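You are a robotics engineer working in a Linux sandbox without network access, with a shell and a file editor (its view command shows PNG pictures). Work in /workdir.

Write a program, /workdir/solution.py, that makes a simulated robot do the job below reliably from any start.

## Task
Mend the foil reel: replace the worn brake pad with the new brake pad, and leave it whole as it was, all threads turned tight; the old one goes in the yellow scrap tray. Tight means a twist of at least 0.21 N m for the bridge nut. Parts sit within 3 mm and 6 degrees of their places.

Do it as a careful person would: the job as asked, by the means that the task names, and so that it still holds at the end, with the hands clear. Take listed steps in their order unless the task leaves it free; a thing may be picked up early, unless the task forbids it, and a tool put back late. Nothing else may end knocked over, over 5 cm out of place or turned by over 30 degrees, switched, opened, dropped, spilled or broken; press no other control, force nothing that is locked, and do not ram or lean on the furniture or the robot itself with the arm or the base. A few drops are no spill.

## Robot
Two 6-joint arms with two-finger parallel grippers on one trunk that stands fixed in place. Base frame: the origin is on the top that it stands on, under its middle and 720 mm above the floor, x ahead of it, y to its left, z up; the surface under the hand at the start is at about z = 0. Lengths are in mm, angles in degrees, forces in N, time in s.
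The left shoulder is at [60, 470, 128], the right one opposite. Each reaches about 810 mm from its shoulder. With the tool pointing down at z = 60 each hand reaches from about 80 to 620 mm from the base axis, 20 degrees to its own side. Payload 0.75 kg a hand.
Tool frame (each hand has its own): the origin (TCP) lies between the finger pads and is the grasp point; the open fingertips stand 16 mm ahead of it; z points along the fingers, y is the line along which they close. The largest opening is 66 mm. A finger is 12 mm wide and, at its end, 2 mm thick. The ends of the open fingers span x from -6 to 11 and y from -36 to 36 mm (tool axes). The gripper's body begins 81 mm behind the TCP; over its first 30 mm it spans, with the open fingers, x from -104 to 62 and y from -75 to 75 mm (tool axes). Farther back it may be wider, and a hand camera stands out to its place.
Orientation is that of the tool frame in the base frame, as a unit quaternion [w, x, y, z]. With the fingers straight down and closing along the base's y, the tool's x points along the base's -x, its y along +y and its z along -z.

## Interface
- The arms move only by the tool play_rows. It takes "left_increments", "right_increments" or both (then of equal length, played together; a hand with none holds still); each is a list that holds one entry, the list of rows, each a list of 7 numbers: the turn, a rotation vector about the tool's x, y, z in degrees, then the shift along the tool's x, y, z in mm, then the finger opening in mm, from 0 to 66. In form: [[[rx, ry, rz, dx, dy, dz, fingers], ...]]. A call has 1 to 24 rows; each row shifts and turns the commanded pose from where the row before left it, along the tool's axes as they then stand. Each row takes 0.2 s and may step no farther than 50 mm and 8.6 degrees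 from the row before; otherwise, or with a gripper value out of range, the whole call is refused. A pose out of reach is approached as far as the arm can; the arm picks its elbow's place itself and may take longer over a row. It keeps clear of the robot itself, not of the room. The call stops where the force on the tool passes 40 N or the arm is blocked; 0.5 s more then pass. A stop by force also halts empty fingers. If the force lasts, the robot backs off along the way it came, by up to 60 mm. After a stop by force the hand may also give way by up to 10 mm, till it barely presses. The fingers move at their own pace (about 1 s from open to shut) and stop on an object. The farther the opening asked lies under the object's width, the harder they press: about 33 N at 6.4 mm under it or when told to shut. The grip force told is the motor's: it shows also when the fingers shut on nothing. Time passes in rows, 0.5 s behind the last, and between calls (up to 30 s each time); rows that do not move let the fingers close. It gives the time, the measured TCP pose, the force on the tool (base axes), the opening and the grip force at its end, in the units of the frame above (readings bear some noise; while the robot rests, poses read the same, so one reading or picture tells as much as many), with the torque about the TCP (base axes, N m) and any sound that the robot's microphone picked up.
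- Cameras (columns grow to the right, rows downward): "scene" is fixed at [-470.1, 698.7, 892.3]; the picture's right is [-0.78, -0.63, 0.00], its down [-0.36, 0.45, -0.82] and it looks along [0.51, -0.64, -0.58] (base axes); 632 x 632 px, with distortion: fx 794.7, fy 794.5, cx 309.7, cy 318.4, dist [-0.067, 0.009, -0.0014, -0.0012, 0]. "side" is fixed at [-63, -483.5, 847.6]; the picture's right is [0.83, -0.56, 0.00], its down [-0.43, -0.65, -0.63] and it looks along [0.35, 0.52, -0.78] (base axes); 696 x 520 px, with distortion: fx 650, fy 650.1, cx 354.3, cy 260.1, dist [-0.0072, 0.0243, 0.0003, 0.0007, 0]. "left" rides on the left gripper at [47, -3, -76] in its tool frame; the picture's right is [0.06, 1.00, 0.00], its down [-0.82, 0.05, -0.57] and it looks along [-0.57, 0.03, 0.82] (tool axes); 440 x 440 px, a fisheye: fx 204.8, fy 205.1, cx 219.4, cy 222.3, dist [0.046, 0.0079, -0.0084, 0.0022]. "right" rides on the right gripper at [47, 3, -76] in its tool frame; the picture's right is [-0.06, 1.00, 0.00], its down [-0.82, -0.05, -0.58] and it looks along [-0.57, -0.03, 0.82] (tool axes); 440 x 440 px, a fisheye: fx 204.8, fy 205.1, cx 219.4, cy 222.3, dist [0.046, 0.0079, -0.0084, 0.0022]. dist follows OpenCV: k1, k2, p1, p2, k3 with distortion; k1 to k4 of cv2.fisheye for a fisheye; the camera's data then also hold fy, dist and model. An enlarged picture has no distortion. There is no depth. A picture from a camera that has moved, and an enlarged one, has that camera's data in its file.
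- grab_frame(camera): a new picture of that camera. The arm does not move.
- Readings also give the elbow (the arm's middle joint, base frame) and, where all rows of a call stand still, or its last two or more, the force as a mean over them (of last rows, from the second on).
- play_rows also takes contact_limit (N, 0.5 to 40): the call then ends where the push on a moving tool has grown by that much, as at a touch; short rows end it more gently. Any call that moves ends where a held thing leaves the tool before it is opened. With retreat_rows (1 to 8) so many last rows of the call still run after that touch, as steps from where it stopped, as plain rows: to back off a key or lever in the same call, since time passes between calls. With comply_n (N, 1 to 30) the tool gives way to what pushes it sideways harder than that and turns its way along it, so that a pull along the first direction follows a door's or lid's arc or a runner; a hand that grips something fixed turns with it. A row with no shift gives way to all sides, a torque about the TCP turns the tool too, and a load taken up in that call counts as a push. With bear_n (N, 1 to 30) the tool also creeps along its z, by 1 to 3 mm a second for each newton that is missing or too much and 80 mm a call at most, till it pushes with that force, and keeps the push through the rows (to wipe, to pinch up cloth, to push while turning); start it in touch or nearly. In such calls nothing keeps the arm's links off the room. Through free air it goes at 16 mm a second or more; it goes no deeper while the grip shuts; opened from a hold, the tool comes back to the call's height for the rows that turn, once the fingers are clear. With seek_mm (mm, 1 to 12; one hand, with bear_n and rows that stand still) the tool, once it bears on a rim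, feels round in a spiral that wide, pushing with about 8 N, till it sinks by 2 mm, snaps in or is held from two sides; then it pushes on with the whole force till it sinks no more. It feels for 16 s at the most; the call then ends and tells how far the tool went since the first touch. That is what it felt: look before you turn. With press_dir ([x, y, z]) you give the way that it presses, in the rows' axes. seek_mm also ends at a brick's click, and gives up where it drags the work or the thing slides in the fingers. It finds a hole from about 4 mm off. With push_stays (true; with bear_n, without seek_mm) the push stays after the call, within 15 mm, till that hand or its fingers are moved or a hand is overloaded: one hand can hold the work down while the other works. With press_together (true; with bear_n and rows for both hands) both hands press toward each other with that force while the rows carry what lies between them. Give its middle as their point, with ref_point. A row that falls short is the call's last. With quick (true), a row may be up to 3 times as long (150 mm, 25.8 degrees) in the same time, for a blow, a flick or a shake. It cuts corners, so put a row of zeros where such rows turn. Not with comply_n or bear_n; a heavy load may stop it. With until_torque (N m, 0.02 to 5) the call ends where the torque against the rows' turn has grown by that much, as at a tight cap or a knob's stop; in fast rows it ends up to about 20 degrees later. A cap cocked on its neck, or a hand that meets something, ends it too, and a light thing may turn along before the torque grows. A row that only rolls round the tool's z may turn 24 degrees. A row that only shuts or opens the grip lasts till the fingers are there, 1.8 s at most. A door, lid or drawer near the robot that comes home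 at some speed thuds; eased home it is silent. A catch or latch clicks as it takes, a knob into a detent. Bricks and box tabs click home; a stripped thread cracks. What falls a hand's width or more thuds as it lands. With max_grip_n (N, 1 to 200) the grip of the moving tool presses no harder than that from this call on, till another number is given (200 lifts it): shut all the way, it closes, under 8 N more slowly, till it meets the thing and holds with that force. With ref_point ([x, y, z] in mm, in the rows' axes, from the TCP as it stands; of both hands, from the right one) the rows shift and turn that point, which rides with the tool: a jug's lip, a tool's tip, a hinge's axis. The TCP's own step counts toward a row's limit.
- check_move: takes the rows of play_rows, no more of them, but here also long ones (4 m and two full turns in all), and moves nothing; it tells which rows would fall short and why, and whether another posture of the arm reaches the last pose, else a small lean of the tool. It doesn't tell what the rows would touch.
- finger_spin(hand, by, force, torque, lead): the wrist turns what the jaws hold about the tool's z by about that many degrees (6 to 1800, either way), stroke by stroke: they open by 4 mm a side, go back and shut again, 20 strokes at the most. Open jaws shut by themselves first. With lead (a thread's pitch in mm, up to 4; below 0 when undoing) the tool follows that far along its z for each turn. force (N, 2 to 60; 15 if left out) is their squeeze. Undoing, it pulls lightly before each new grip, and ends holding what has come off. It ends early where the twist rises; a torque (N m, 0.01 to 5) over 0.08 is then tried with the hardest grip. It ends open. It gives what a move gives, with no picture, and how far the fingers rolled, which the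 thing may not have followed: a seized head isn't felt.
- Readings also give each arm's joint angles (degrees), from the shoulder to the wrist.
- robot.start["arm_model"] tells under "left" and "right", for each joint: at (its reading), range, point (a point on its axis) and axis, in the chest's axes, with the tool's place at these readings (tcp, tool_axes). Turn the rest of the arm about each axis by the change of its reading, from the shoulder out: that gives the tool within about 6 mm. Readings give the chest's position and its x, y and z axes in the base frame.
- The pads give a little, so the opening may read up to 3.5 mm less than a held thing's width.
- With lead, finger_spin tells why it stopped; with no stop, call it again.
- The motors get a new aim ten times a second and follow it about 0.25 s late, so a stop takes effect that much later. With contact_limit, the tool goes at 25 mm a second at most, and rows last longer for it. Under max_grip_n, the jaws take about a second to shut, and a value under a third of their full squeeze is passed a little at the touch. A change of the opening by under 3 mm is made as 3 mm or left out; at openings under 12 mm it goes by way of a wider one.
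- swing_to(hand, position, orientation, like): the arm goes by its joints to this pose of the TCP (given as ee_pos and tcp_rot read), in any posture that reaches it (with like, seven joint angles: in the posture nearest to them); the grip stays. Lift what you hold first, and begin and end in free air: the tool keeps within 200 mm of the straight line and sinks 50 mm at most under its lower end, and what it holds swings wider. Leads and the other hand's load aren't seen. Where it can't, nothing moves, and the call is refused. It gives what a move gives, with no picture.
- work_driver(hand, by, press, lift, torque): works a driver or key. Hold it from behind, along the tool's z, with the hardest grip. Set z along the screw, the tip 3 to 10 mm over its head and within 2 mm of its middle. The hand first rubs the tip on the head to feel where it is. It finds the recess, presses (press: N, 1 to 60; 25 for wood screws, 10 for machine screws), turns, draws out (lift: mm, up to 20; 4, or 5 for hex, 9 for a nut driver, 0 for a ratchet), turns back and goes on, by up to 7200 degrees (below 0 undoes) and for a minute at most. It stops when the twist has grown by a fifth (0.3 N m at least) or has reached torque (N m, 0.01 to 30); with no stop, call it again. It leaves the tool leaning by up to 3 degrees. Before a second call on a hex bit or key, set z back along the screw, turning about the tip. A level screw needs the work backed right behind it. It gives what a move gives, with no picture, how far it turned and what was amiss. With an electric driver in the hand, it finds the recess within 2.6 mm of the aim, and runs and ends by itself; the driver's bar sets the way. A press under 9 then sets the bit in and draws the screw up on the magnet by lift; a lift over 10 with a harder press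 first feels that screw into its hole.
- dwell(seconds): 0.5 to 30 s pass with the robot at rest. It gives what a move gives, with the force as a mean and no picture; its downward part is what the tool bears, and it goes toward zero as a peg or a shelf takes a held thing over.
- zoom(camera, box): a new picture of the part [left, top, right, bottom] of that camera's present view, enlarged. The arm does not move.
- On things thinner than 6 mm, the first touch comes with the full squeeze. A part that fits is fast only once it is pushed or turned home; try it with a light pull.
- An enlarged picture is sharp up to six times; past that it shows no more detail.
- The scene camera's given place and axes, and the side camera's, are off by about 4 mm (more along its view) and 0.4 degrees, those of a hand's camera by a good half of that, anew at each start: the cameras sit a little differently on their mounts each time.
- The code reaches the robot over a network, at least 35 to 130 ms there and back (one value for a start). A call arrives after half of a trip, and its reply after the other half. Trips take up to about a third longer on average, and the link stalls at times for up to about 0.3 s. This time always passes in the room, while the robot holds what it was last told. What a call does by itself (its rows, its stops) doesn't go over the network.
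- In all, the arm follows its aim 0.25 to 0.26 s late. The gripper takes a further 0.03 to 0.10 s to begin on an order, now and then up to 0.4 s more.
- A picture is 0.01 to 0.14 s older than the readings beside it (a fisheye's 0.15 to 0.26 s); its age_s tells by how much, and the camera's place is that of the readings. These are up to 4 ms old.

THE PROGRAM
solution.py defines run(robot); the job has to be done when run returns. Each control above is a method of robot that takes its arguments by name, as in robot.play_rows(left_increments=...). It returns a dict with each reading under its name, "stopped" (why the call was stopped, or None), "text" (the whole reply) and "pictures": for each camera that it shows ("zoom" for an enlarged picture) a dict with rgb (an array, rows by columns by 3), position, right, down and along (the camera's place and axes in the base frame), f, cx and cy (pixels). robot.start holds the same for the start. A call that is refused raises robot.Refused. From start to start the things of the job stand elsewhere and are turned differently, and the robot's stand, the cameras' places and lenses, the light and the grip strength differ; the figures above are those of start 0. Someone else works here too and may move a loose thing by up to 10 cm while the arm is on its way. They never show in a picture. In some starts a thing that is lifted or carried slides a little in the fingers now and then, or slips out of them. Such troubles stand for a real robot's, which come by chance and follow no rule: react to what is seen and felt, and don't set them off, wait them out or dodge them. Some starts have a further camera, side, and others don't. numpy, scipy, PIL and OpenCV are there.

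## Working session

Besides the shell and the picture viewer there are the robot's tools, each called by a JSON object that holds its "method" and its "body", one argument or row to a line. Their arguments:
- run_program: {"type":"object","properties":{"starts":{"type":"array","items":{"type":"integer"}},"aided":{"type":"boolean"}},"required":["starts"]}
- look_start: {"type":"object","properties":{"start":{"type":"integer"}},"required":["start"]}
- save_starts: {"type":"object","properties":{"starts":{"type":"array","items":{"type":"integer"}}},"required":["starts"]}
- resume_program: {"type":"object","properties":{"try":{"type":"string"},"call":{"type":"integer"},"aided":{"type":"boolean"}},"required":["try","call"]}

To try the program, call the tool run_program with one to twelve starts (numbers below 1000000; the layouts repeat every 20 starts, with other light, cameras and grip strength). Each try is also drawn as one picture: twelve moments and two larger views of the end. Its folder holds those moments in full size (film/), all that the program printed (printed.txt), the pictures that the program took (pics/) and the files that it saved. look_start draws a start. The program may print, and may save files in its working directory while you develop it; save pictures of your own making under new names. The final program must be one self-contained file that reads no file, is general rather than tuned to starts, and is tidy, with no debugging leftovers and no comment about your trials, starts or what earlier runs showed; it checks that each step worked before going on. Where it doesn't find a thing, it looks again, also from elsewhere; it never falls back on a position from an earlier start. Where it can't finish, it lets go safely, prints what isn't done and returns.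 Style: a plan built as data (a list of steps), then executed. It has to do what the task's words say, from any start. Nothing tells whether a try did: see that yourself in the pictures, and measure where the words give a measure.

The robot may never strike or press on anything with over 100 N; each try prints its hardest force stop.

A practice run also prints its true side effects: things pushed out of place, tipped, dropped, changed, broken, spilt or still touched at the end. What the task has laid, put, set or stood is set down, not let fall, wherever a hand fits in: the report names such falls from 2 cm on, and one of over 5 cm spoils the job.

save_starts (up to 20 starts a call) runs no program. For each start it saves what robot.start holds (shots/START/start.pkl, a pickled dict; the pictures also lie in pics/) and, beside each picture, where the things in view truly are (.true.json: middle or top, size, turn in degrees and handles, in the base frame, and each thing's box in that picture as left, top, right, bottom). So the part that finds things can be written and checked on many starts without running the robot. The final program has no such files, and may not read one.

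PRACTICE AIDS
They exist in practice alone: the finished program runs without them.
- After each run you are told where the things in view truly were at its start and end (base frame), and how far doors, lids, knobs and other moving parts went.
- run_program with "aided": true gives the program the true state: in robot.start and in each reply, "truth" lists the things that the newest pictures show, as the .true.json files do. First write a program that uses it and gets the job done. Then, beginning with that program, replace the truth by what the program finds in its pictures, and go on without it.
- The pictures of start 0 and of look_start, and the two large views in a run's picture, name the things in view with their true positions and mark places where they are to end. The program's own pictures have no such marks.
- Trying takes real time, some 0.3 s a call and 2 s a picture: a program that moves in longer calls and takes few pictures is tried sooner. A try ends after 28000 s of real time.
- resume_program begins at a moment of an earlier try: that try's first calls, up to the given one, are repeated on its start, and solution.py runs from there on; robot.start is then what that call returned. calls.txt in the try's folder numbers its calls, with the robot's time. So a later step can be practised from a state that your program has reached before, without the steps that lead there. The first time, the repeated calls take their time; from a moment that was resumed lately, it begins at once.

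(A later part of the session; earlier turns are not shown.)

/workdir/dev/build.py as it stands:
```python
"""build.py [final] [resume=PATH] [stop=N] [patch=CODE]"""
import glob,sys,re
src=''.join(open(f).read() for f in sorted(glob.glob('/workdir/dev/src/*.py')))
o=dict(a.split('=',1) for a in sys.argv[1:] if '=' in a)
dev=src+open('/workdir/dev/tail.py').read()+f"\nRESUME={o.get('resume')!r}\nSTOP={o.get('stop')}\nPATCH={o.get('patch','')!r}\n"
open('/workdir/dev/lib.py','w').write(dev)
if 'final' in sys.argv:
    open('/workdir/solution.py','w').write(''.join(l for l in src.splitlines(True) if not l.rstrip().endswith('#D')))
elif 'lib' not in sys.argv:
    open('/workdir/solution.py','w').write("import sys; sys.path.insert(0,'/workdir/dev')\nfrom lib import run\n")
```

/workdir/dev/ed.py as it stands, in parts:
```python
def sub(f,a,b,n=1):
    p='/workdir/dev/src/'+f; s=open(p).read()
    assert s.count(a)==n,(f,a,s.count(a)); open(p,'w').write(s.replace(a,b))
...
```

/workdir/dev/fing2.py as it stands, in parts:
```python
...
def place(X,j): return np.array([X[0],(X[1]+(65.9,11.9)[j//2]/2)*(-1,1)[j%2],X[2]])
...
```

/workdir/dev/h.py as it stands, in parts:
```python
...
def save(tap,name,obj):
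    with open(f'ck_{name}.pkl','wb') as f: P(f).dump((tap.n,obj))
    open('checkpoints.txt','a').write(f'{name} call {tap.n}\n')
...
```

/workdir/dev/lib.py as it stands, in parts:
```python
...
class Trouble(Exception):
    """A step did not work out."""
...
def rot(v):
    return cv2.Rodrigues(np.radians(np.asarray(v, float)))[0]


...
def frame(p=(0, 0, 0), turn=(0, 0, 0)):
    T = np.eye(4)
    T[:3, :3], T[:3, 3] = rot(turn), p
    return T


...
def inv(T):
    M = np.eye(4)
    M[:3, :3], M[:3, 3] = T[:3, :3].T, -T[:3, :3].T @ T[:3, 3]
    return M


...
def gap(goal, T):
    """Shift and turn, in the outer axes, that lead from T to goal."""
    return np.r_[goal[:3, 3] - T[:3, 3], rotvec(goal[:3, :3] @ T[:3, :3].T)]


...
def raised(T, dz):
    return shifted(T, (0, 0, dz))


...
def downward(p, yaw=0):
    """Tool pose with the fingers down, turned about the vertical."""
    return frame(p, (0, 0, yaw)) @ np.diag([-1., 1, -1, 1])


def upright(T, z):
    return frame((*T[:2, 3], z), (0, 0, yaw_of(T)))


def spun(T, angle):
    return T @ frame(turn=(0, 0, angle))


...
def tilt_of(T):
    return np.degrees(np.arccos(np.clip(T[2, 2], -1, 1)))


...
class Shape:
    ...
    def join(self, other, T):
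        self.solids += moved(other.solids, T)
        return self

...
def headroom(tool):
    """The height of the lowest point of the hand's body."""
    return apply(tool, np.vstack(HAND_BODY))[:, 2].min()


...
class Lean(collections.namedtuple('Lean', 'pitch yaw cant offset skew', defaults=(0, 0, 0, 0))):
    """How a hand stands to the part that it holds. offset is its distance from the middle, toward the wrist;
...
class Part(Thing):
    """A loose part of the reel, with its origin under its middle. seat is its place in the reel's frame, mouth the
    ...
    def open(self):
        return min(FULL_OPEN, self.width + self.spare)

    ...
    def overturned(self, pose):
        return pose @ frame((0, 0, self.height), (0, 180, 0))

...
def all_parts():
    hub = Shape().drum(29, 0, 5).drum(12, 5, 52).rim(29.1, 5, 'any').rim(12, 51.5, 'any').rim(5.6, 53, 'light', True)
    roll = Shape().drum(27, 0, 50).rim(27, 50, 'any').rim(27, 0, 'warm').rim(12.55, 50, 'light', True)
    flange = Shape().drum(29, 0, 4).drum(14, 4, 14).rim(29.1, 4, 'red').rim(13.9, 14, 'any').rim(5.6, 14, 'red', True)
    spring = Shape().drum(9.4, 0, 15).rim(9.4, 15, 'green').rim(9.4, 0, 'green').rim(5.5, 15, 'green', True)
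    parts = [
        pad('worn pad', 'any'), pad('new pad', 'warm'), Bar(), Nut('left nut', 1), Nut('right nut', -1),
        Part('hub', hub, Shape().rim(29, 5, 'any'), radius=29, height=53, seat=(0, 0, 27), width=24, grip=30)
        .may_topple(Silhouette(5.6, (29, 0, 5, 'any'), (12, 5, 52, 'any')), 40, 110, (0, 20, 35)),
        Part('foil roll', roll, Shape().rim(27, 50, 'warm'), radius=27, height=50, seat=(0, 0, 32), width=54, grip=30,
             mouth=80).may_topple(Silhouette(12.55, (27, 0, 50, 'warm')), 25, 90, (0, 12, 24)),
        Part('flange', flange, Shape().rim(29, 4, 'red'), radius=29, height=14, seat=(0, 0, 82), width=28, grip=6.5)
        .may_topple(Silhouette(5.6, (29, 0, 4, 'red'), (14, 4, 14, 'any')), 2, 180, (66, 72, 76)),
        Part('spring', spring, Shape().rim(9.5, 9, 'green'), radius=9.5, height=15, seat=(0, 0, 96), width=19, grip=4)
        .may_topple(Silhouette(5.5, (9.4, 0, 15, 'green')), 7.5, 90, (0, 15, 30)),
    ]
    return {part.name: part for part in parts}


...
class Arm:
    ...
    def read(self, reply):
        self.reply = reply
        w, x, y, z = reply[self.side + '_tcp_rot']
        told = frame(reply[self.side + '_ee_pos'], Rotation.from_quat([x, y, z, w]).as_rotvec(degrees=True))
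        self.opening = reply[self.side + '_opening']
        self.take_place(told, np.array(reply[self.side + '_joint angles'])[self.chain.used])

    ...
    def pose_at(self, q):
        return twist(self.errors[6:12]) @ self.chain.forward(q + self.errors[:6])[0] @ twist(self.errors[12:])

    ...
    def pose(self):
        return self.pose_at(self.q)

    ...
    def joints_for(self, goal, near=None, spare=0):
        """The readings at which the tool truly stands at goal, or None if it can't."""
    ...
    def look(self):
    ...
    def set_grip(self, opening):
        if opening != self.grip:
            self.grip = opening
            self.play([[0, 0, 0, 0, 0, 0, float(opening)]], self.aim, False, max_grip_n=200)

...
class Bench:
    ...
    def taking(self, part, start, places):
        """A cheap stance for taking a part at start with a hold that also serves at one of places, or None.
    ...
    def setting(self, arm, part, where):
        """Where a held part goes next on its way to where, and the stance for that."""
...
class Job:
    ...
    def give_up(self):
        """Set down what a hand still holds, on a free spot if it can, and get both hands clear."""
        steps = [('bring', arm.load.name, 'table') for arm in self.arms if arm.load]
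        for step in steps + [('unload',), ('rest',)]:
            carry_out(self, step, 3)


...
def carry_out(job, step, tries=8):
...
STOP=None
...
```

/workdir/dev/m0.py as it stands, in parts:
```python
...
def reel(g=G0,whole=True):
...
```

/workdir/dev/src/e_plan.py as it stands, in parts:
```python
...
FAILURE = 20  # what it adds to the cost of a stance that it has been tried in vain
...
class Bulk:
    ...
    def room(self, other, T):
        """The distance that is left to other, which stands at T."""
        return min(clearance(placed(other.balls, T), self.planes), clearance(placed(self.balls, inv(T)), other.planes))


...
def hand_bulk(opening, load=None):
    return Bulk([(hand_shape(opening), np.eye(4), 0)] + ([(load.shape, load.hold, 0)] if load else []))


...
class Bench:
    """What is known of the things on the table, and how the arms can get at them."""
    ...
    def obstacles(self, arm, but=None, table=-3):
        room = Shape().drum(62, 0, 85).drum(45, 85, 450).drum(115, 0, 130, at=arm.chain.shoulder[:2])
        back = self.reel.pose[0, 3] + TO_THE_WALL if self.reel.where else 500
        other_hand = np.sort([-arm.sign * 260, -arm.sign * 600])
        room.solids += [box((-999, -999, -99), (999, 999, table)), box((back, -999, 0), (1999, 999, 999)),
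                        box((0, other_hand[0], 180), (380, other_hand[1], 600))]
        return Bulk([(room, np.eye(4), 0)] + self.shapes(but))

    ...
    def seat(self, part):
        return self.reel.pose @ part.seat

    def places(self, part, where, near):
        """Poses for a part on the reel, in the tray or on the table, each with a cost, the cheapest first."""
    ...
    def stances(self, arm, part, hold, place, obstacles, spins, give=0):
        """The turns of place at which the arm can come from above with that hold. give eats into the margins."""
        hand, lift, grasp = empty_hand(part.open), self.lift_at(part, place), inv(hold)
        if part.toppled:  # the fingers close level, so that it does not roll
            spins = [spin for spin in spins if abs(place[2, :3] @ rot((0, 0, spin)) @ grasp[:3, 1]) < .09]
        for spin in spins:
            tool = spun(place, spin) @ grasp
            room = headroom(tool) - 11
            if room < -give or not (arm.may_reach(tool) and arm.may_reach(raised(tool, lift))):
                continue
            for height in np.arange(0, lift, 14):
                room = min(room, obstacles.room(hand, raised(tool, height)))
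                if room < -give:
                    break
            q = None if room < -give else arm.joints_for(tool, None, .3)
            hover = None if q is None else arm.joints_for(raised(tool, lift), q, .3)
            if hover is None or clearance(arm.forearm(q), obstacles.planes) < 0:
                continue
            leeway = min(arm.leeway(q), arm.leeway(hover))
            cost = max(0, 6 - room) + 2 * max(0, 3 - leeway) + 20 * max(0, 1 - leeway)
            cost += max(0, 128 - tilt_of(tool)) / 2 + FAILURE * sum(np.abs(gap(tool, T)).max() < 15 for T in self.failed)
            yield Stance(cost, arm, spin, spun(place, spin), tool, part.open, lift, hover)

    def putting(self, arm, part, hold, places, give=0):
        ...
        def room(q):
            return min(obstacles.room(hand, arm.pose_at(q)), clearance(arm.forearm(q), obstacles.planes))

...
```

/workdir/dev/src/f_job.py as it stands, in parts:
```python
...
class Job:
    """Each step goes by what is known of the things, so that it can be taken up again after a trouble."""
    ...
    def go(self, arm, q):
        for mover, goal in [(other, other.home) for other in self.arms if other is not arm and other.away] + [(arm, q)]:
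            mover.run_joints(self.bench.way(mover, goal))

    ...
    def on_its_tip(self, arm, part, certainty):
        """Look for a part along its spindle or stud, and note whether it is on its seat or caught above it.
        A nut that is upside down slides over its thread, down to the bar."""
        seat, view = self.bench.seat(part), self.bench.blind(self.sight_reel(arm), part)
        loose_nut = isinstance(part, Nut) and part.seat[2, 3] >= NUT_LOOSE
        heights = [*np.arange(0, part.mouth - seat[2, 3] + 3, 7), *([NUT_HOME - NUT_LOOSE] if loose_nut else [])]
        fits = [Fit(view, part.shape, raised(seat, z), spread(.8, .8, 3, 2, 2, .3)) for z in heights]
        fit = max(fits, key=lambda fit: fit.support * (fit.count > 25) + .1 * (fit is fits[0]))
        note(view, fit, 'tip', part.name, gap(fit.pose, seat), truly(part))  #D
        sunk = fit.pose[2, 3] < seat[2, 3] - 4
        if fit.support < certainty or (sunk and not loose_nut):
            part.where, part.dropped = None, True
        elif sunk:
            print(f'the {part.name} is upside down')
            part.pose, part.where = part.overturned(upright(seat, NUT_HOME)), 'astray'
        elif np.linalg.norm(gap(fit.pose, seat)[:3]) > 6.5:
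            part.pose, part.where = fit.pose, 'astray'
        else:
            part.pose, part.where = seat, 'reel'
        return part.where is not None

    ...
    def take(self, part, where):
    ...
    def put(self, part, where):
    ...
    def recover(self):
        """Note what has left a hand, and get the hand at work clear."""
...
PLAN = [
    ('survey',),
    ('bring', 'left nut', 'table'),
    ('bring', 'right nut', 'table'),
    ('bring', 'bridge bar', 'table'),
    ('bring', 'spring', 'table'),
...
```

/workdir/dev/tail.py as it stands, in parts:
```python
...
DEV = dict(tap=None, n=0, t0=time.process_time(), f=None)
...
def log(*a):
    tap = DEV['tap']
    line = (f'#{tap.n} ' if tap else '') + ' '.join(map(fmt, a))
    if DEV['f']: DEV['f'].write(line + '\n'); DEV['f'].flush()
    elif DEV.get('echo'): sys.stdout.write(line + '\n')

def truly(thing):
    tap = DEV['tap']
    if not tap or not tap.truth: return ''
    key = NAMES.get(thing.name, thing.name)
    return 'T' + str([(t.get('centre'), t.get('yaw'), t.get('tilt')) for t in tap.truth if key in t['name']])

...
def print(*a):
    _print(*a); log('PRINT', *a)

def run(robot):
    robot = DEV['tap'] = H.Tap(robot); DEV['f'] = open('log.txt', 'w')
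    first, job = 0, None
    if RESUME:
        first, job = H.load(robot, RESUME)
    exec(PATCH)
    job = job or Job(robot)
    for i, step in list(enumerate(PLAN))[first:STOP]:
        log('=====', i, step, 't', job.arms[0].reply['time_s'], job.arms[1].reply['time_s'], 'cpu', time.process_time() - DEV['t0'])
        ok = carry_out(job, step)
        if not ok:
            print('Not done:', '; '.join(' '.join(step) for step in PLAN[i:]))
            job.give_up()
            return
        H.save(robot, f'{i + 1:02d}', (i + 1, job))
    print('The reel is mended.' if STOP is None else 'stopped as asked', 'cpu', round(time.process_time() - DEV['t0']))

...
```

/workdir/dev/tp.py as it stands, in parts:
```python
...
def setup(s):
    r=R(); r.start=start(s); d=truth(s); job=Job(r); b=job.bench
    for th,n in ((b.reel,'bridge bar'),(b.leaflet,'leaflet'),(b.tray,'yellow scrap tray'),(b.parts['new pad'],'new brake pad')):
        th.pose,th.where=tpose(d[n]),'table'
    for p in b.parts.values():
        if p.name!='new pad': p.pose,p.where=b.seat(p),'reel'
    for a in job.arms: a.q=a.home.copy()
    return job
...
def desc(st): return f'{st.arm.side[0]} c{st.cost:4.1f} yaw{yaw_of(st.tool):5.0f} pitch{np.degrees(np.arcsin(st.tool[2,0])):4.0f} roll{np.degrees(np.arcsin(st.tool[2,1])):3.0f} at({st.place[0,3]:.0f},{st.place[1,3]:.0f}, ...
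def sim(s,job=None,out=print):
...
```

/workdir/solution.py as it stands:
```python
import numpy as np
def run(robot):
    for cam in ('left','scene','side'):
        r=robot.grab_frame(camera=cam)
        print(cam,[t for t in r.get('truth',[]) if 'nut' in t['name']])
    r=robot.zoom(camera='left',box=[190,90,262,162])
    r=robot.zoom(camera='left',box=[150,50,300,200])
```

```bash
cd /workdir; cat dev/src/b_see.py; sed -n 1,60p dev/src/a_geo.py
```

```text
# ---------------------------------------------------------------- pictures and edge fitting

# What a thing has more of than its surroundings, as weights on red, green and blue.
TONES = {'blue': (-.5, -.5, 1), 'unblue': (.5, .5, -1), 'red': (1, -1, 0), 'warm': (1, 0, -1),
         'green': (-.5, 1, -.5), 'yellow': (.5, .5, -1), 'light': (.33, .34, .33),
         'dark': (-.33, -.34, -.33), 'any': (0, 0, 0)}


FIXED_CAMERA, PLACED_CAMERA = spread(4, 4, 7, .4, .4, .4), spread(1.5, 1.5, 1.5, .25, .25, .25)


class View:
    """A picture with its lens and place, balanced so that grey things are grey."""

    def __init__(self, picture):
        self.f = np.array([picture['f'], picture.get('fy', picture['f'])])
        self.c = np.array([picture['cx'], picture['cy']])
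        self.model, self.dist = picture.get('model'), picture.get('dist')
        axes = np.array([picture['right'], picture['down'], picture['along']]).T
        self.pose = frame(picture['position'], rotvec(axes))
        rgb = picture['rgb'].astype(np.float32)
        px = rgb[::3, ::3].reshape(-1, 3)
        px = px[(px.min(1) > 60) & (px.max(1) < 240)]
        gain = np.ones(3)
        for tolerance in (.35, .15, .08):
            q = px * gain
            grey = q[np.ptp(q, axis=1) < tolerance * q.mean(1)]
            if len(grey) > 50:
                gain = gain / np.median(grey / grey.mean(1, keepdims=True), axis=0)
        self.rgb = (rgb * gain).astype(np.float32)
        self.blinds = self.own_blinds = []  # solids, in the camera's axes, that hide things: all, and the hand's own
        self.doubt = FIXED_CAMERA  # covariance of the pose, in the camera's axes

    def project(self, X):
        if self.model == 'fisheye':
            r = np.hypot(X[..., 0], X[..., 1]) + 1e-9
            t, k = np.arctan2(r, X[..., 2]), self.dist
            q = np.minimum(t, 1.5) ** 2
            xy = X[..., :2] * (t * (1 + q * (k[0] + q * (k[1] + q * (k[2] + q * k[3])))) / r)[..., None]
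        else:
            xy = X[..., :2] / np.maximum(X[..., 2:], 1e-3)
            if self.model == 'radial':
                k1, k2, p1, p2, k3 = self.dist
                x, y = xy[..., 0], xy[..., 1]
                q = np.minimum(x * x + y * y, 1)
                g = 1 + q * (k1 + q * (k2 + q * k3))
                xy = np.stack([x * g + 2 * p1 * x * y + p2 * (q + 2 * x * x),
                               y * g + p1 * (q + 2 * y * y) + 2 * p2 * x * y], -1)
        return xy * self.f + self.c

    def pixels(self, P):
        return self.project(apply(inv(self.pose), P))

    def inside(self, uv, margin=3):
        h, w = self.rgb.shape[:2]
        ok = (uv > margin).all(-1) & (uv < np.array([w, h]) - 1 - margin).all(-1)
        if self.model == 'fisheye':
            ok &= np.linalg.norm(uv - self.c, axis=-1) < 1.17 * self.f[0] - margin
        return ok

    def doubt_at(self, place):
        """The covariance that the camera's own gives to a thing seen at place, in the thing's axes."""
        A = carry_over(inv(place) @ self.pose)
        return A @ self.doubt @ A.T

    def open_field(self):
        """For each fourth pixel, whether it is in the picture and not behind a blind."""
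        h, w = self.rgb.shape[:2]
        field = self.inside(np.stack(np.meshgrid(np.arange(0, w, 4), np.arange(0, h, 4)), -1) + 2).astype(np.uint8)
        if self.blinds:
            slopes = np.tan(np.linspace(-1.25, 1.25, 140))
            rays = 500 * unit(np.stack(np.meshgrid(slopes, slopes, [1.]), -1).reshape(-1, 3))
            for u, v in self.project(rays[hidden(np.zeros(3), rays, self.blinds, -1)]) // 4:
                cv2.circle(field, (int(u), int(v)), 1, 0, -1)
        return field.astype(bool)

    def sample(self, uv):
        u = uv.astype(np.float32)
        return cv2.remap(self.rgb, u[..., 0], u[..., 1], cv2.INTER_LINEAR, borderMode=cv2.BORDER_REPLICATE)


class Shape:
    """The edges by which a thing is known, the solids it is made of, and balls that fill its slender parts."""

    def __init__(self):
        self.marks, self.walls, self.solids, self.balls = [], [], [], []

    def add(self, P, along, inward, tone):
        self.marks.append(np.hstack([P] + [np.broadcast_to(v, P.shape) for v in (along, inward, TONES[tone])]))
        return self

    def rim(self, r, z, tone, hole=False, at=(0, 0)):
        P = ring(*at, r, z, int(10 + 2 * r))
        out = unit(P - [*at, z])
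        return self.add(P, np.cross([0, 0, 1], out), out if hole else -out, tone)

    def line(self, a, b, inward, tone, step=3):
        a, b = np.array(a, float), np.array(b, float)
        n = max(2, int(np.linalg.norm(b - a) / step))
        return self.add(a + np.outer((np.arange(n) + .5) / n, b - a), unit(b - a), np.array(inward, float), tone)

    def rectangle(self, x0, x1, y, z, tone, step=3, corner=2):
        C = np.array([(x0, -y, z), (x1, -y, z), (x1, y, z), (x0, y, z)], float)
        for a, b in zip(C, np.roll(C, -1, 0)):
            t = unit(b - a)
            self.line(a + corner * t, b - corner * t, np.cross([0, 0, 1], t), tone, step)
        return self

    def drum(self, r, z0, z1, tone=None, at=(0, 0)):
        self.solids.append(cylinder(*at, r, z0, z1))
        self.balls.append(as_balls(ring(*at, r, z1, int(5 + r / 2))))
        self.balls += [[*at, z, r] for z in np.arange(z1 - r, z0, -max(r, 6))[:-1]]
        if tone:
            self.walls.append((np.array(at), r, z0, z1, tone))
        return self

    def block(self, x, y, z0, z1):
        self.solids.append(box((-x, -y, z0), (x, y, z1)))
        self.balls.append(as_balls(np.vstack(Shape().rectangle(-x, x, y, z1, 'any', 10, -4).marks)[:, :3]))
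        return self

    def join(self, other, T):
        self.solids += moved(other.solids, T)
        return self

    def size(self):
        return sum(map(len, self.marks))

    def edges(self, eye):
        """All edge points, with the outlines that the round walls show toward eye."""
        outline = Shape()
        for at, r, z0, z1, tone in self.walls:
            d = eye[:2] - at
            if np.linalg.norm(d) > 1.2 * r:
                for side in (-1, 1):
                    a = np.arctan2(d[1], d[0]) + side * np.arccos(r / np.linalg.norm(d))
                    n = np.array([np.cos(a), np.sin(a), 0])
                    outline.line(r * n + [*at, z0], r * n + [*at, z1], -n, tone)
        return np.vstack(self.marks + outline.marks)


class Silhouette(Shape):
    """A round part as it shows however it lies: the ends of its bore, and its outline toward the eye."""

    def __init__(self, bore, *drums):
        super().__init__()
        for drum in drums:
            self.drum(*drum)
        self.rim(bore, drums[0][1], 'any', True).rim(bore, drums[-1][2], 'any', True)

    def size(self):
        return sum(10 + 2 * r for _, r, *_ in self.walls)

    def edges(self, eye):
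        outline = Shape()
        for _, r, z0, z1, tone in self.walls:
            for z, way in ((z0, -1), (z1, 1)):
                P = ring(0, 0, r, z, int(10 + 2 * r))
                P = P[(np.sum((eye - P)[:, :2] * P[:, :2], 1) > 0) != (way * (eye[2] - z) > 0)]
                out = unit(P * [1, 1, 0])
                along = np.cross([0, 0, 1], out)
                across = unit(np.cross(along, eye - P))
                outline.add(P, along, -across * np.sign(np.sum(across * (out + [0, 0, way]), 1))[:, None], tone)
        return np.vstack([super().edges(eye), *outline.marks])


def find_edges(view, shape, T, reach):
    """For each visible edge point of shape (at T in the camera's axes), the likeliest steps across it."""
    eye = inv(T)[:3, 3]
    E = shape.edges(eye)
    X = apply(T, E[:, :3])
    uv = view.project(X)
    ok = view.inside(uv) & (X[:, 2] > 5)
    ok[ok] = ~hidden(eye, E[ok, :3], shape.solids)
    ok[ok] = ~hidden(np.zeros(3), X[ok], view.blinds, -1)
    E, X, uv = E[ok], X[ok], uv[ok]
    if len(E) < 6:
        return None
    along = view.project(X + .1 * E[:, 3:6] @ T[:3, :3].T) - uv
    weight, along = np.clip(15 * np.linalg.norm(along, axis=1), .3, 1), unit(along)
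    normal = np.c_[-along[:, 1], along[:, 0]]
    inward = view.project(X + .1 * E[:, 6:9] @ T[:3, :3].T) - uv
    normal *= np.sign(np.sum(normal * inward, 1) + 1e-9)[:, None]
    k = np.arange(-reach - 1.5, reach + 1.6, .5)
    at = uv[:, None] + k[None, :, None] * normal[:, None]
    profile = sum(view.sample(at + j * along[:, None]) for j in (-1, 0, 1)) / 3
    change, level = profile[:, 4:] - profile[:, :-4], (profile[:, 4:] + profile[:, :-4]).mean(2) / 2 + 25
    step = np.einsum('nkc,nc->nk', change, E[:, 9:])
    free = ~E[:, 9:].any(1)
    step[free] = np.linalg.norm(change[free], axis=2) * .58
    step *= view.inside(at[:, 2:-2], 1)
    a, b, c = step[:, :-2], step[:, 1:-1], step[:, 2:]
    contrast = np.maximum(b, 0) / level[:, 1:-1]
    strength = ((b > a) & (b >= c)) * contrast ** 2 / (contrast ** 2 + .12 ** 2)
    offset = k[3:-3] + .25 * (a - c) / np.minimum(a - 2 * b + c, -1e-6)
    best = np.argsort(-strength, axis=1)[:, :5]
    strength = np.take_along_axis(strength, best, 1)
    return E[:, :3], uv, normal, weight, strength, np.take_along_axis(offset, best, 1) * (strength > 0)


WIDE, NEAR, FINE = ((30, 16), (16, 7), (7, 2.5), (3, .9)), ((12, 5), (5, 2), (3, .9)), ((5, 2), (3, .9))


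class Fit:
    """The pose that lays a shape's edges best on a picture, from a guess and its covariance."""

    def __init__(self, view, shape, guess, doubt, passes=NEAR):
        start = T = inv(view.pose) @ guess
        prior = np.linalg.inv(doubt)
        self.pose, self.knowledge, self.support, self.count = guess, np.zeros((6, 6)), 0., 0
        for reach, width in passes:
            found = find_edges(view, shape, T, reach)
            if found is None:
                return
            P, uv0, normal, weight, strength, offset = found
            for sigma in np.geomspace(width, max(.6, width / 3), 6):
                X = apply(T, P)
                uv = view.project(X)
                G = np.stack([np.sum((view.project(X + .01 * a) - uv) * normal, 1) * 100 for a in T[:3, :3].T], 1)
                J = np.c_[G, np.radians(np.cross(P, G))]
                miss = offset - np.sum((uv - uv0) * normal, 1)[:, None]
                match = strength * np.exp(-.5 * (miss / sigma) ** 2)
                match /= match.sum(1, keepdims=True) + .15
                w = weight / (3 * sigma ** 2)
                H = (J.T * (match.sum(1) * w)) @ J
                pull = J.T @ ((match * miss).sum(1) * w) - prior @ untwist(inv(start) @ T)
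                T = T @ twist(np.linalg.solve(H + prior, pull))
        self.pose, self.knowledge, self.count = view.pose @ T, H, len(P)
        self.support = np.average(match.sum(1), weights=weight)
        self.points, self.matches = P, match.sum(1)  #D


def outline_score(view, thing, places):
    """For each place (x, y, z, yaw), how plainly a thing's outline shows there, and how much of it is in view."""
    field, to_camera = view.open_field(), inv(view.pose)
    score, share = np.zeros(len(places)), np.zeros(len(places))
    alike = [np.flatnonzero(places[:, 3] == yaw) for yaw in np.unique(places[:, 3])]
    for chosen in [batch for group in alike for batch in np.array_split(group, 1 + len(group) // 5000)]:
        lie = frame(turn=(0, 0, places[chosen[0], 3])) @ thing.lie
        eye = apply(inv(lie), view.pose[:3, 3] - places[chosen, :3].mean(0))
        E = thing.outline.edges(eye)
        E = E[~hidden(eye, E[:, :3], thing.outline.solids)] if isinstance(thing.outline, Silhouette) else E
        E = E[np.linspace(0, len(E) - 1, 44).astype(int)]
        P = np.vstack([E[:, :3] + way * thing.step * E[:, 6:9] for way in (.8, -.8)])
        X = (places[chosen, :3] @ to_camera[:3, :3].T)[:, None] + apply(to_camera @ lie, P)
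        uv = view.project(X.astype(np.float32))
        cell = np.clip(uv // 4, 0, np.array(field.shape[::-1]) - 1).astype(int)
        seen = np.logical_and(*np.split(field[cell[..., 1], cell[..., 0]] & (X[..., 2] > 5), 2, 1))
        inner, outer = np.split(view.sample(uv), 2, 1)
        change = np.where(E[:, 9:].any(1), np.einsum('nkc,kc->nk', inner - outer, E[:, 9:]),
                          .58 * np.linalg.norm(inner - outer, axis=2))
        contrast = change / ((inner + outer).mean(2) / 2 + 25)
        score[chosen] = (seen * contrast / np.hypot(contrast, .2)).mean(1)
        share[chosen] = seen.mean(1)
    return score, share


def search(views, thing, spots, tries=6):
    """How well the likeliest pose of a thing at one of spots fits, and that pose."""
    if len(spots) == 0:
        return 0., None
    places = np.vstack([np.c_[spots, np.full(len(spots), yaw)] for yaw in thing.yaws])
    score, share = np.sum([outline_score(view, thing, places) for view in views], 0)
    score, found = score / (share + .4), []
    turn = np.ptp(thing.yaws) / max(1, len(thing.yaws) - 1) / 2 + .01
    for _ in range(tries):
        x, y, z, yaw = places[score.argmax()]
        near = np.hypot(*(places[:, :2] - (x, y)).T) < 2.5 * thing.step
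        score[near & (np.abs(places[:, 3] - yaw) <= 4 * turn)] = -1
        doubt = spread(thing.step, thing.step, .3, .1, .1, turn)
        found.append(fit_lying(views, thing, frame((x, y, z), (0, 0, yaw)), doubt))
    return max(found, key=first)


def fit_lying(views, thing, place, doubt):
    """Fit a thing that lies near a place on the floor; gives how well it fits in its best views, and its pose."""
    guess, A = place @ thing.lie, carry_over(inv(thing.lie))
    fits = [Fit(view, thing.shape, guess, A @ doubt @ A.T + view.doubt_at(guess), WIDE) for view in views]
    merit = np.array([fit.support * min(1, fit.count / thing.shape.size() / .5) for fit in fits])
    offsets = np.array([untwist(inv(place) @ fit.pose @ inv(thing.lie)) for fit in fits])
    middle = offsets[merit.argmax()]
    merit[np.linalg.norm(offsets[:, :2] - middle[:2], axis=1) > 15] = 0
    place = place @ twist(np.average(offsets, 0, merit ** 6 + 1e-12) * [1, 1, 0, 0, 0, 1])
    return np.sort(merit)[-thing.witnesses:].mean(), place @ thing.lie
"""Mend the foil reel: take it apart, change the brake pad, put it together and tighten the bridge nuts.

Things are found by fitting their edges to the pictures. The arms' readings are some millimetres and degrees
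off, so each arm learns its errors from how the reel's fixed stand looks to its hand camera. Grips, resting
places and ways are planned from what has been seen. The steps are listed in PLAN, at the end of the file.
"""
import collections
import contextlib
import functools
import itertools
import time

import cv2
import numpy as np
from scipy.spatial import ConvexHull
from scipy.spatial.transform import Rotation


class Trouble(Exception):
    """A step did not work out."""


# ---------------------------------------------------------------- geometry (mm, degrees)

def rot(v):
    return cv2.Rodrigues(np.radians(np.asarray(v, float)))[0]


def rotvec(R):
    return Rotation.from_matrix(R).as_rotvec(degrees=True)


def frame(p=(0, 0, 0), turn=(0, 0, 0)):
    T = np.eye(4)
    T[:3, :3], T[:3, 3] = rot(turn), p
    return T


def twist(v):
    return frame(v[:3], v[3:])


def untwist(T):
    return np.r_[T[:3, 3], rotvec(T[:3, :3])]


def inv(T):
    M = np.eye(4)
    M[:3, :3], M[:3, 3] = T[:3, :3].T, -T[:3, :3].T @ T[:3, 3]
    return M


def apply(T, P):
    return np.asarray(P, float) @ T[:3, :3].T + T[:3, 3]


def first(items):
    return items[0]
```

```bash
cd /workdir/dev; python - <<'E'
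from ed import *
sub('f_job.py',"sunk = fit.pose[2, 3] < seat[2, 3] - 4\n","sunk = fit.pose[2, 3] < seat[2, 3] - (3 if loose_nut else 4)\n")
sub('e_plan.py',"""            cost += max(0, 128 - tilt_of(tool)) / 2 + FAILURE * sum(np.abs(gap(tool, T)).max() < 15 for T in self.failed)
""","""            cost += max(0, 128 - tilt_of(tool)) / 2
            cost += FAILURE * sum(np.abs(gap(tool, T)).max() < 15 for T in self.failed)
""")
E
python - <<'E'
p='/workdir/dev/tail.py'; s=open(p).read()
s=s.replace("""    for i, step in list(enumerate(PLAN))[first:STOP]:
""","""    PLAN = scenario()
    for i, step in list(enumerate(PLAN))[first:STOP]:
""")
s+='''

# ---- practice scenarios, by start number
SCEN = {}
def scenario():
    s = int(os.getcwd().split('start')[-1]); kind = SCEN.get(s)
    log('scenario', s, kind)
    if not kind: return PLAN
    if kind[0] == 'flip':
        n = kind[1]
        return [('survey',), ('bring', n, 'table'), ('believe_overturned', n), ('bring', n, 'table'), ('bring', n, 'reel'), ('tighten', n), ('rest',)]
    if kind[0] == 'drop':
        n = kind[1]; plan = [('survey',), ('bring', n, 'table')]
        for a in kind[2:]: plan += [('toss', n, a), ('bring', n, 'table')]
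        return plan + [('bring', n, 'reel'), ('tighten', n), ('rest',)]
    if kind[0] == 'topple':
        plan = []
        for step in PLAN:
            plan.append(step)
            if step[2:] == ('table',) and step[1] in kind[1:]:
                plan += [('topple', step[1]), step]
                if step[1] == kind[-1]: return plan + [('rest',)]

def believe_overturned(job, name):
    p = job.bench.parts[name]; p.pose, p.where = p.overturned(p.pose), 'astray'
Job.believe_overturned = believe_overturned

def topple(job, name):
    b = job.bench; p = b.parts[name]
    if p.where is None: return
    tilt = {'flange': 104, 'hub': 92}.get(name, 88)
    apart = []
    for c, T in b.places(p, 'table', p.pose):
        if len(apart) < 6 and all(np.linalg.norm(gap(T, U)) > 55 for _, U in apart): apart.append((c, T))
    lying = sorted(((c, spun(T, yaw) @ raised(p.lying(tilt), 3)) for c, T in apart for yaw in range(0, 360, 30)), key=first)
    leans = [Lean(a) for a in (45, -45, 52, -52)]
    keepers = Bench.places, Part.landing, Part.leans_at, Bench.stances, Job.sight
    def stances(self, arm, part, hold, place, obstacles, spins, give=0):
        spins = [s for s in spins if abs(place[2, :3] @ rot((0, 0, s)) @ inv(hold)[:3, 1]) < .09]
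        return keepers[3](self, arm, part, hold, place, obstacles, spins, give)
    Bench.places, Part.landing, Part.leans_at, Bench.stances = lambda *a: lying, lambda s, h: h, lambda s, T: leans, stances
    try:
        if p.where != 'hand': job.take(p, 'table')
        if p.where != 'hand': job.take(p, 'table')
        Job.sight = lambda *a: 0
        job.put(p, 'table')
    finally:
        Bench.places, Part.landing, Part.leans_at, Bench.stances, Job.sight = keepers
    job.arms[0].look(); print('TEST toppled', name, truly(p))
    p.pose, p.where, p.dropped = upright(p.pose, 0), None, True
Job.topple = topple

def toss(job, name, how):
    """let it fall from the hand at x, y from the reel, at height z, tilted by t"""
    b = job.bench; p = b.parts[name]; x, y, z, t = map(float, how.split())
    if p.where is None: return
    while p.where != 'hand': job.take(p, 'table')
    arm = next(a for a in job.arms if a.load)
    at = b.reel.pose[:3, 3] + (x, y, z)
    for yaw in (0, -30, 30, -60, 60, -90, 90, 180):
        q = arm.joints_for(downward(at, yaw) @ frame(turn=(0, t, 0)), None, .5)
        if q is not None and b.obstacles(arm).room(hand_bulk(arm.grip, p), arm.pose_at(q)) > 4: break
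    else: raise Trouble('TEST no toss pose')
    job.stance = None; job.go(arm, q)
    arm.set_grip(p.width + 3); arm.set_grip(max(p.width - 9, 12.5)); job.recover(); arm.look()
    print('TEST tossed', name, how, truly(p))
Job.toss = toss
'''
open(p,'w').write(s)
E
cd /workdir; python dev/build.py lib; cd dev; (time python tp.py 0 3 6 8 11 | grep -E "FAIL|total|RELAY") 2>&1 | cut -c1-200 & cd /workdir/dev; (python tp.py 1 7 9 10 12 | grep -E "FAIL|total|RELAY") 2>&1 | cut -c1-200; wait
```

```text
0 total 9s
3 total 8s
6 total 7s
8 total 14s
11 bring worn pad tray        take l c13.5 yaw -180 pitch -17 roll  0 at(230,50,-0) r42 RELAY | put l c 2.1 yaw  -70 pitch -17 roll  0 at(340,-60,110) r22 take r c 3.9 yaw  110 pitch   0 roll  0 at(34
11 total 10s

real	0m49.071s
user	0m48.582s
sys	0m0.079s
1 total 16s
7 total 8s
9 total 7s
10 total 13s
12 total 12s
```

```bash
cd /workdir/dev; cat > tu.py <<'E'
from tp import *
import tp
def trial(s):
    job=setup(s); b=job.bench; save=lib.PLAN; done=1
    for name in ('spring','flange','foil roll','hub'):
        upto=[i for i,st in enumerate(save) if st[1:2]==(name,)][0]
        tp.PLAN=[None]+save[done:upto+1]+[None]; sim(s,job,lambda *a:None); done=upto+1
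        p=b.parts[name]; out=[]
        def take(part,w):
            st=b.taking(part,part.pose,b.places(part,w,part.pose)); 
            if not st: raise Trouble('no take')
            arm=st.arm; arm.grip=arm.opening=part.open; go(job,arm,st.hover); out.append(desc(st))
            arm.load,part.where,part.hold=part,'hand',inv(st.tool)@st.place; arm.grip,arm.opening=part.width-9,part.width
        def put(part,w):
            arm=[a for a in job.arms if a.load][0]; _,st=b.setting(arm,part,w); go(job,arm,st.hover); out.append(desc(st)+f' tilt {tilt_of(st.place):.0f} z{st.place[2,3]:.0f} h{headroom(st.tool):.0f}'); arm.load=None; arm.grip=arm.opening=part.open
        job.take,job.put=take,put; job.arms[0].look=lambda:0
        keep=p.pose
        try: topple(job,name)
        except Trouble as e: out.append('FAIL '+str(e))
        p.pose,p.where,p.dropped=keep,'table',False
        for a in job.arms: a.load=None
        sys.stdout.write(f'{s} {name} {out}\n')
for s in map(int,sys.argv[1:]): trial(s)
E
python tu.py 0 3 6 | grep -v TEST | cut -c1-220 & python tu.py 1 11 13 | grep -v TEST | cut -c1-220; wait
```

```text
1 spring ['l c21.0 yaw -100 pitch -45 roll  0 at(320,300,-0)', 'l c 5.0 yaw   30 pitch  43 roll  0 at(314,296,-161) tilt 88 z12 h24']
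1 flange ['r c19.5 yaw  -40 pitch  45 roll  0 at(400,-320,-0)', 'r c 3.5 yaw   90 pitch -59 roll -0 at(400,-313,79) tilt 104 z32 h28']
1 foil roll ['r c15.0 yaw   -0 pitch  45 roll  0 at(300,-400,-0)', 'r c 0.0 yaw  -90 pitch -43 roll -0 at(300,-425,-90) tilt 88 z30 h59']
1 hub ['r c23.0 yaw  -40 pitch  45 roll  0 at(400,-420,-0)', 'r c 7.0 yaw -120 pitch -47 roll -0 at(387,-443,-122) tilt 92 z32 h52']
11 spring ['l c17.8 yaw  -90 pitch -45 roll  0 at(340,200,-0)', 'l c 2.0 yaw   60 pitch  43 roll  0 at(336,194,150) tilt 88 z12 h24']
11 flange ['r c18.5 yaw  -80 pitch -52 roll  0 at(260,-260,0)', 'r c 0.4 yaw   60 pitch  52 roll -0 at(257,-266,6) tilt 104 z32 h17']
11 foil roll ['l c25.8 yaw   70 pitch  45 roll  0 at(340,40,-0)', 'l c10.8 yaw  -90 pitch -43 roll  0 at(340,-45,-95) tilt 88 z30 h59']
11 hub ['r c15.0 yaw   -0 pitch  45 roll  0 at(340,-360,-0)', 'r c 0.0 yaw  -90 pitch -47 roll -0 at(340,-386,-90) tilt 92 z32 h52']
13 spring ['l c20.9 yaw  -90 pitch -45 roll  0 at(300,160,-0)', 'l c 4.9 yaw   90 pitch  43 roll  0 at(300,153,180) tilt 88 z12 h24']
13 flange ['l c18.6 yaw   40 pitch -52 roll  0 at(400,420,-0)', 'l c 0.4 yaw   60 pitch  52 roll -0 at(397,414,71) tilt 104 z32 h17']
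13 foil roll ['r c15.0 yaw   -0 pitch  45 roll  0 at(300,-360,-0)', 'r c 0.0 yaw  -60 pitch -43 roll -0 at(312,-382,-60) tilt 88 z30 h59']
13 hub ['r c19.0 yaw  -70 pitch -45 roll  0 at(220,-280,0)', 'r c 4.0 yaw   90 pitch  47 roll -0 at(220,-306,85) tilt 92 z32 h32']
0 spring ['l c16.2 yaw -100 pitch -45 roll  0 at(140,60,-80)', 'l c 0.0 yaw   30 pitch  43 roll -0 at(134,56,31) tilt 88 z12 h24']
0 flange ['l c19.5 yaw   -0 pitch  45 roll  0 at(120,220,-0)', 'l c 3.5 yaw  180 pitch -59 roll -0 at(113,220,180) tilt 104 z32 h28']
0 foil roll ['r c21.8 yaw  -70 pitch  45 roll  0 at(160,-20,-30)', 'r c 6.8 yaw  120 pitch -43 roll -0 at(148,2,122) tilt 88 z30 h59']
0 hub ['r c23.9 yaw   -0 pitch  45 roll  0 at(220,-300,-0)', 'r c 8.9 yaw  180 pitch -47 roll -0 at(194,-300,180) tilt 92 z32 h52']
3 spring ['l c16.2 yaw -100 pitch -45 roll  0 at(140,60,-0)', 'l c 0.0 yaw   60 pitch  43 roll  0 at(136,54,-131) tilt 88 z12 h24']
3 flange ['r c18.6 yaw  150 pitch -52 roll  0 at(120,-220,0)', 'r c 0.4 yaw   60 pitch  52 roll -0 at(117,-226,-128) tilt 104 z32 h17']
3 foil roll ['l c20.7 yaw   50 pitch -45 roll  0 at(240,320,-0)', 'l c 5.4 yaw    0 pitch  43 roll -0 at(215,320,-2) tilt 88 z30 h43']
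3 hub ['l c25.6 yaw  -60 pitch  45 roll  0 at(160,140,-0)', 'l c 9.2 yaw -120 pitch -47 roll -0 at(127,-83,-123) tilt 92 z32 h52']
6 spring ['l c18.0 yaw   70 pitch -45 roll  0 at(220,300,-0)', 'l c 2.2 yaw   60 pitch  43 roll  0 at(216,294,55) tilt 88 z12 h24']
6 flange ['l c19.0 yaw  -90 pitch -52 roll  0 at(300,380,0)', 'l c 0.4 yaw    0 pitch  52 roll -0 at(293,380,-90) tilt 104 z32 h17']
6 foil roll ['r c15.5 yaw  -10 pitch  45 roll  0 at(400,-380,-0)', 'r c 0.0 yaw -120 pitch -43 roll  0 at(388,-402,-120) tilt 88 z30 h59']
6 hub ['r c21.7 yaw  -20 pitch  45 roll  0 at(280,-400,0)', 'r c 6.7 yaw -120 pitch -47 roll -0 at(267,-423,-121) tilt 92 z32 h52']
```

```bash
cd /workdir; python - <<'E'
p='/workdir/dev/tail.py'; s=open(p).read()
s=s.replace("""        if not ok:
            print('Not done:', '; '.join(' '.join(step) for step in PLAN[i:]))
""","""        if not ok and DEV['kind']:
            print('TEST FAILED', step); job.give_up(); continue
        if not ok:
            print('Not done:', '; '.join(' '.join(step) for step in PLAN[i:]))
""")
s=s.replace("kind = SCEN.get(s)\n","kind = DEV['kind'] = SCEN.get(s)\n")
s=s.replace("ok = carry_out(job, step)","ok = carry_out(job, step, 5 if DEV['kind'] else 8)")
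s=s.replace("SCEN = {}\n","""ALL = ('topple', 'spring', 'flange', 'foil roll', 'hub')
SCEN = {300: ('flip', 'left nut'), 311: ('flip', 'right nut'), 308: ('flip', 'left nut'), 314: ('flip', 'right nut'),
        304: ('drop', 'left nut', '-90 70 110 40', '-90 -60 130 25'), 309: ('drop', 'right nut', '25 -40 180 0', '-10 -150 140 30'),
        316: ('drop', 'left nut', '90 120 130 40', '20 45 180 10'), 301: ALL, 303: ALL, 306: ALL, 313: ALL, 317: ALL}
""")
open(p,'w').write(s)
E
python dev/build.py; cp -r dev/src dev/src_044; cd dev; python -c "import lib"
```

```text
(no output)
```

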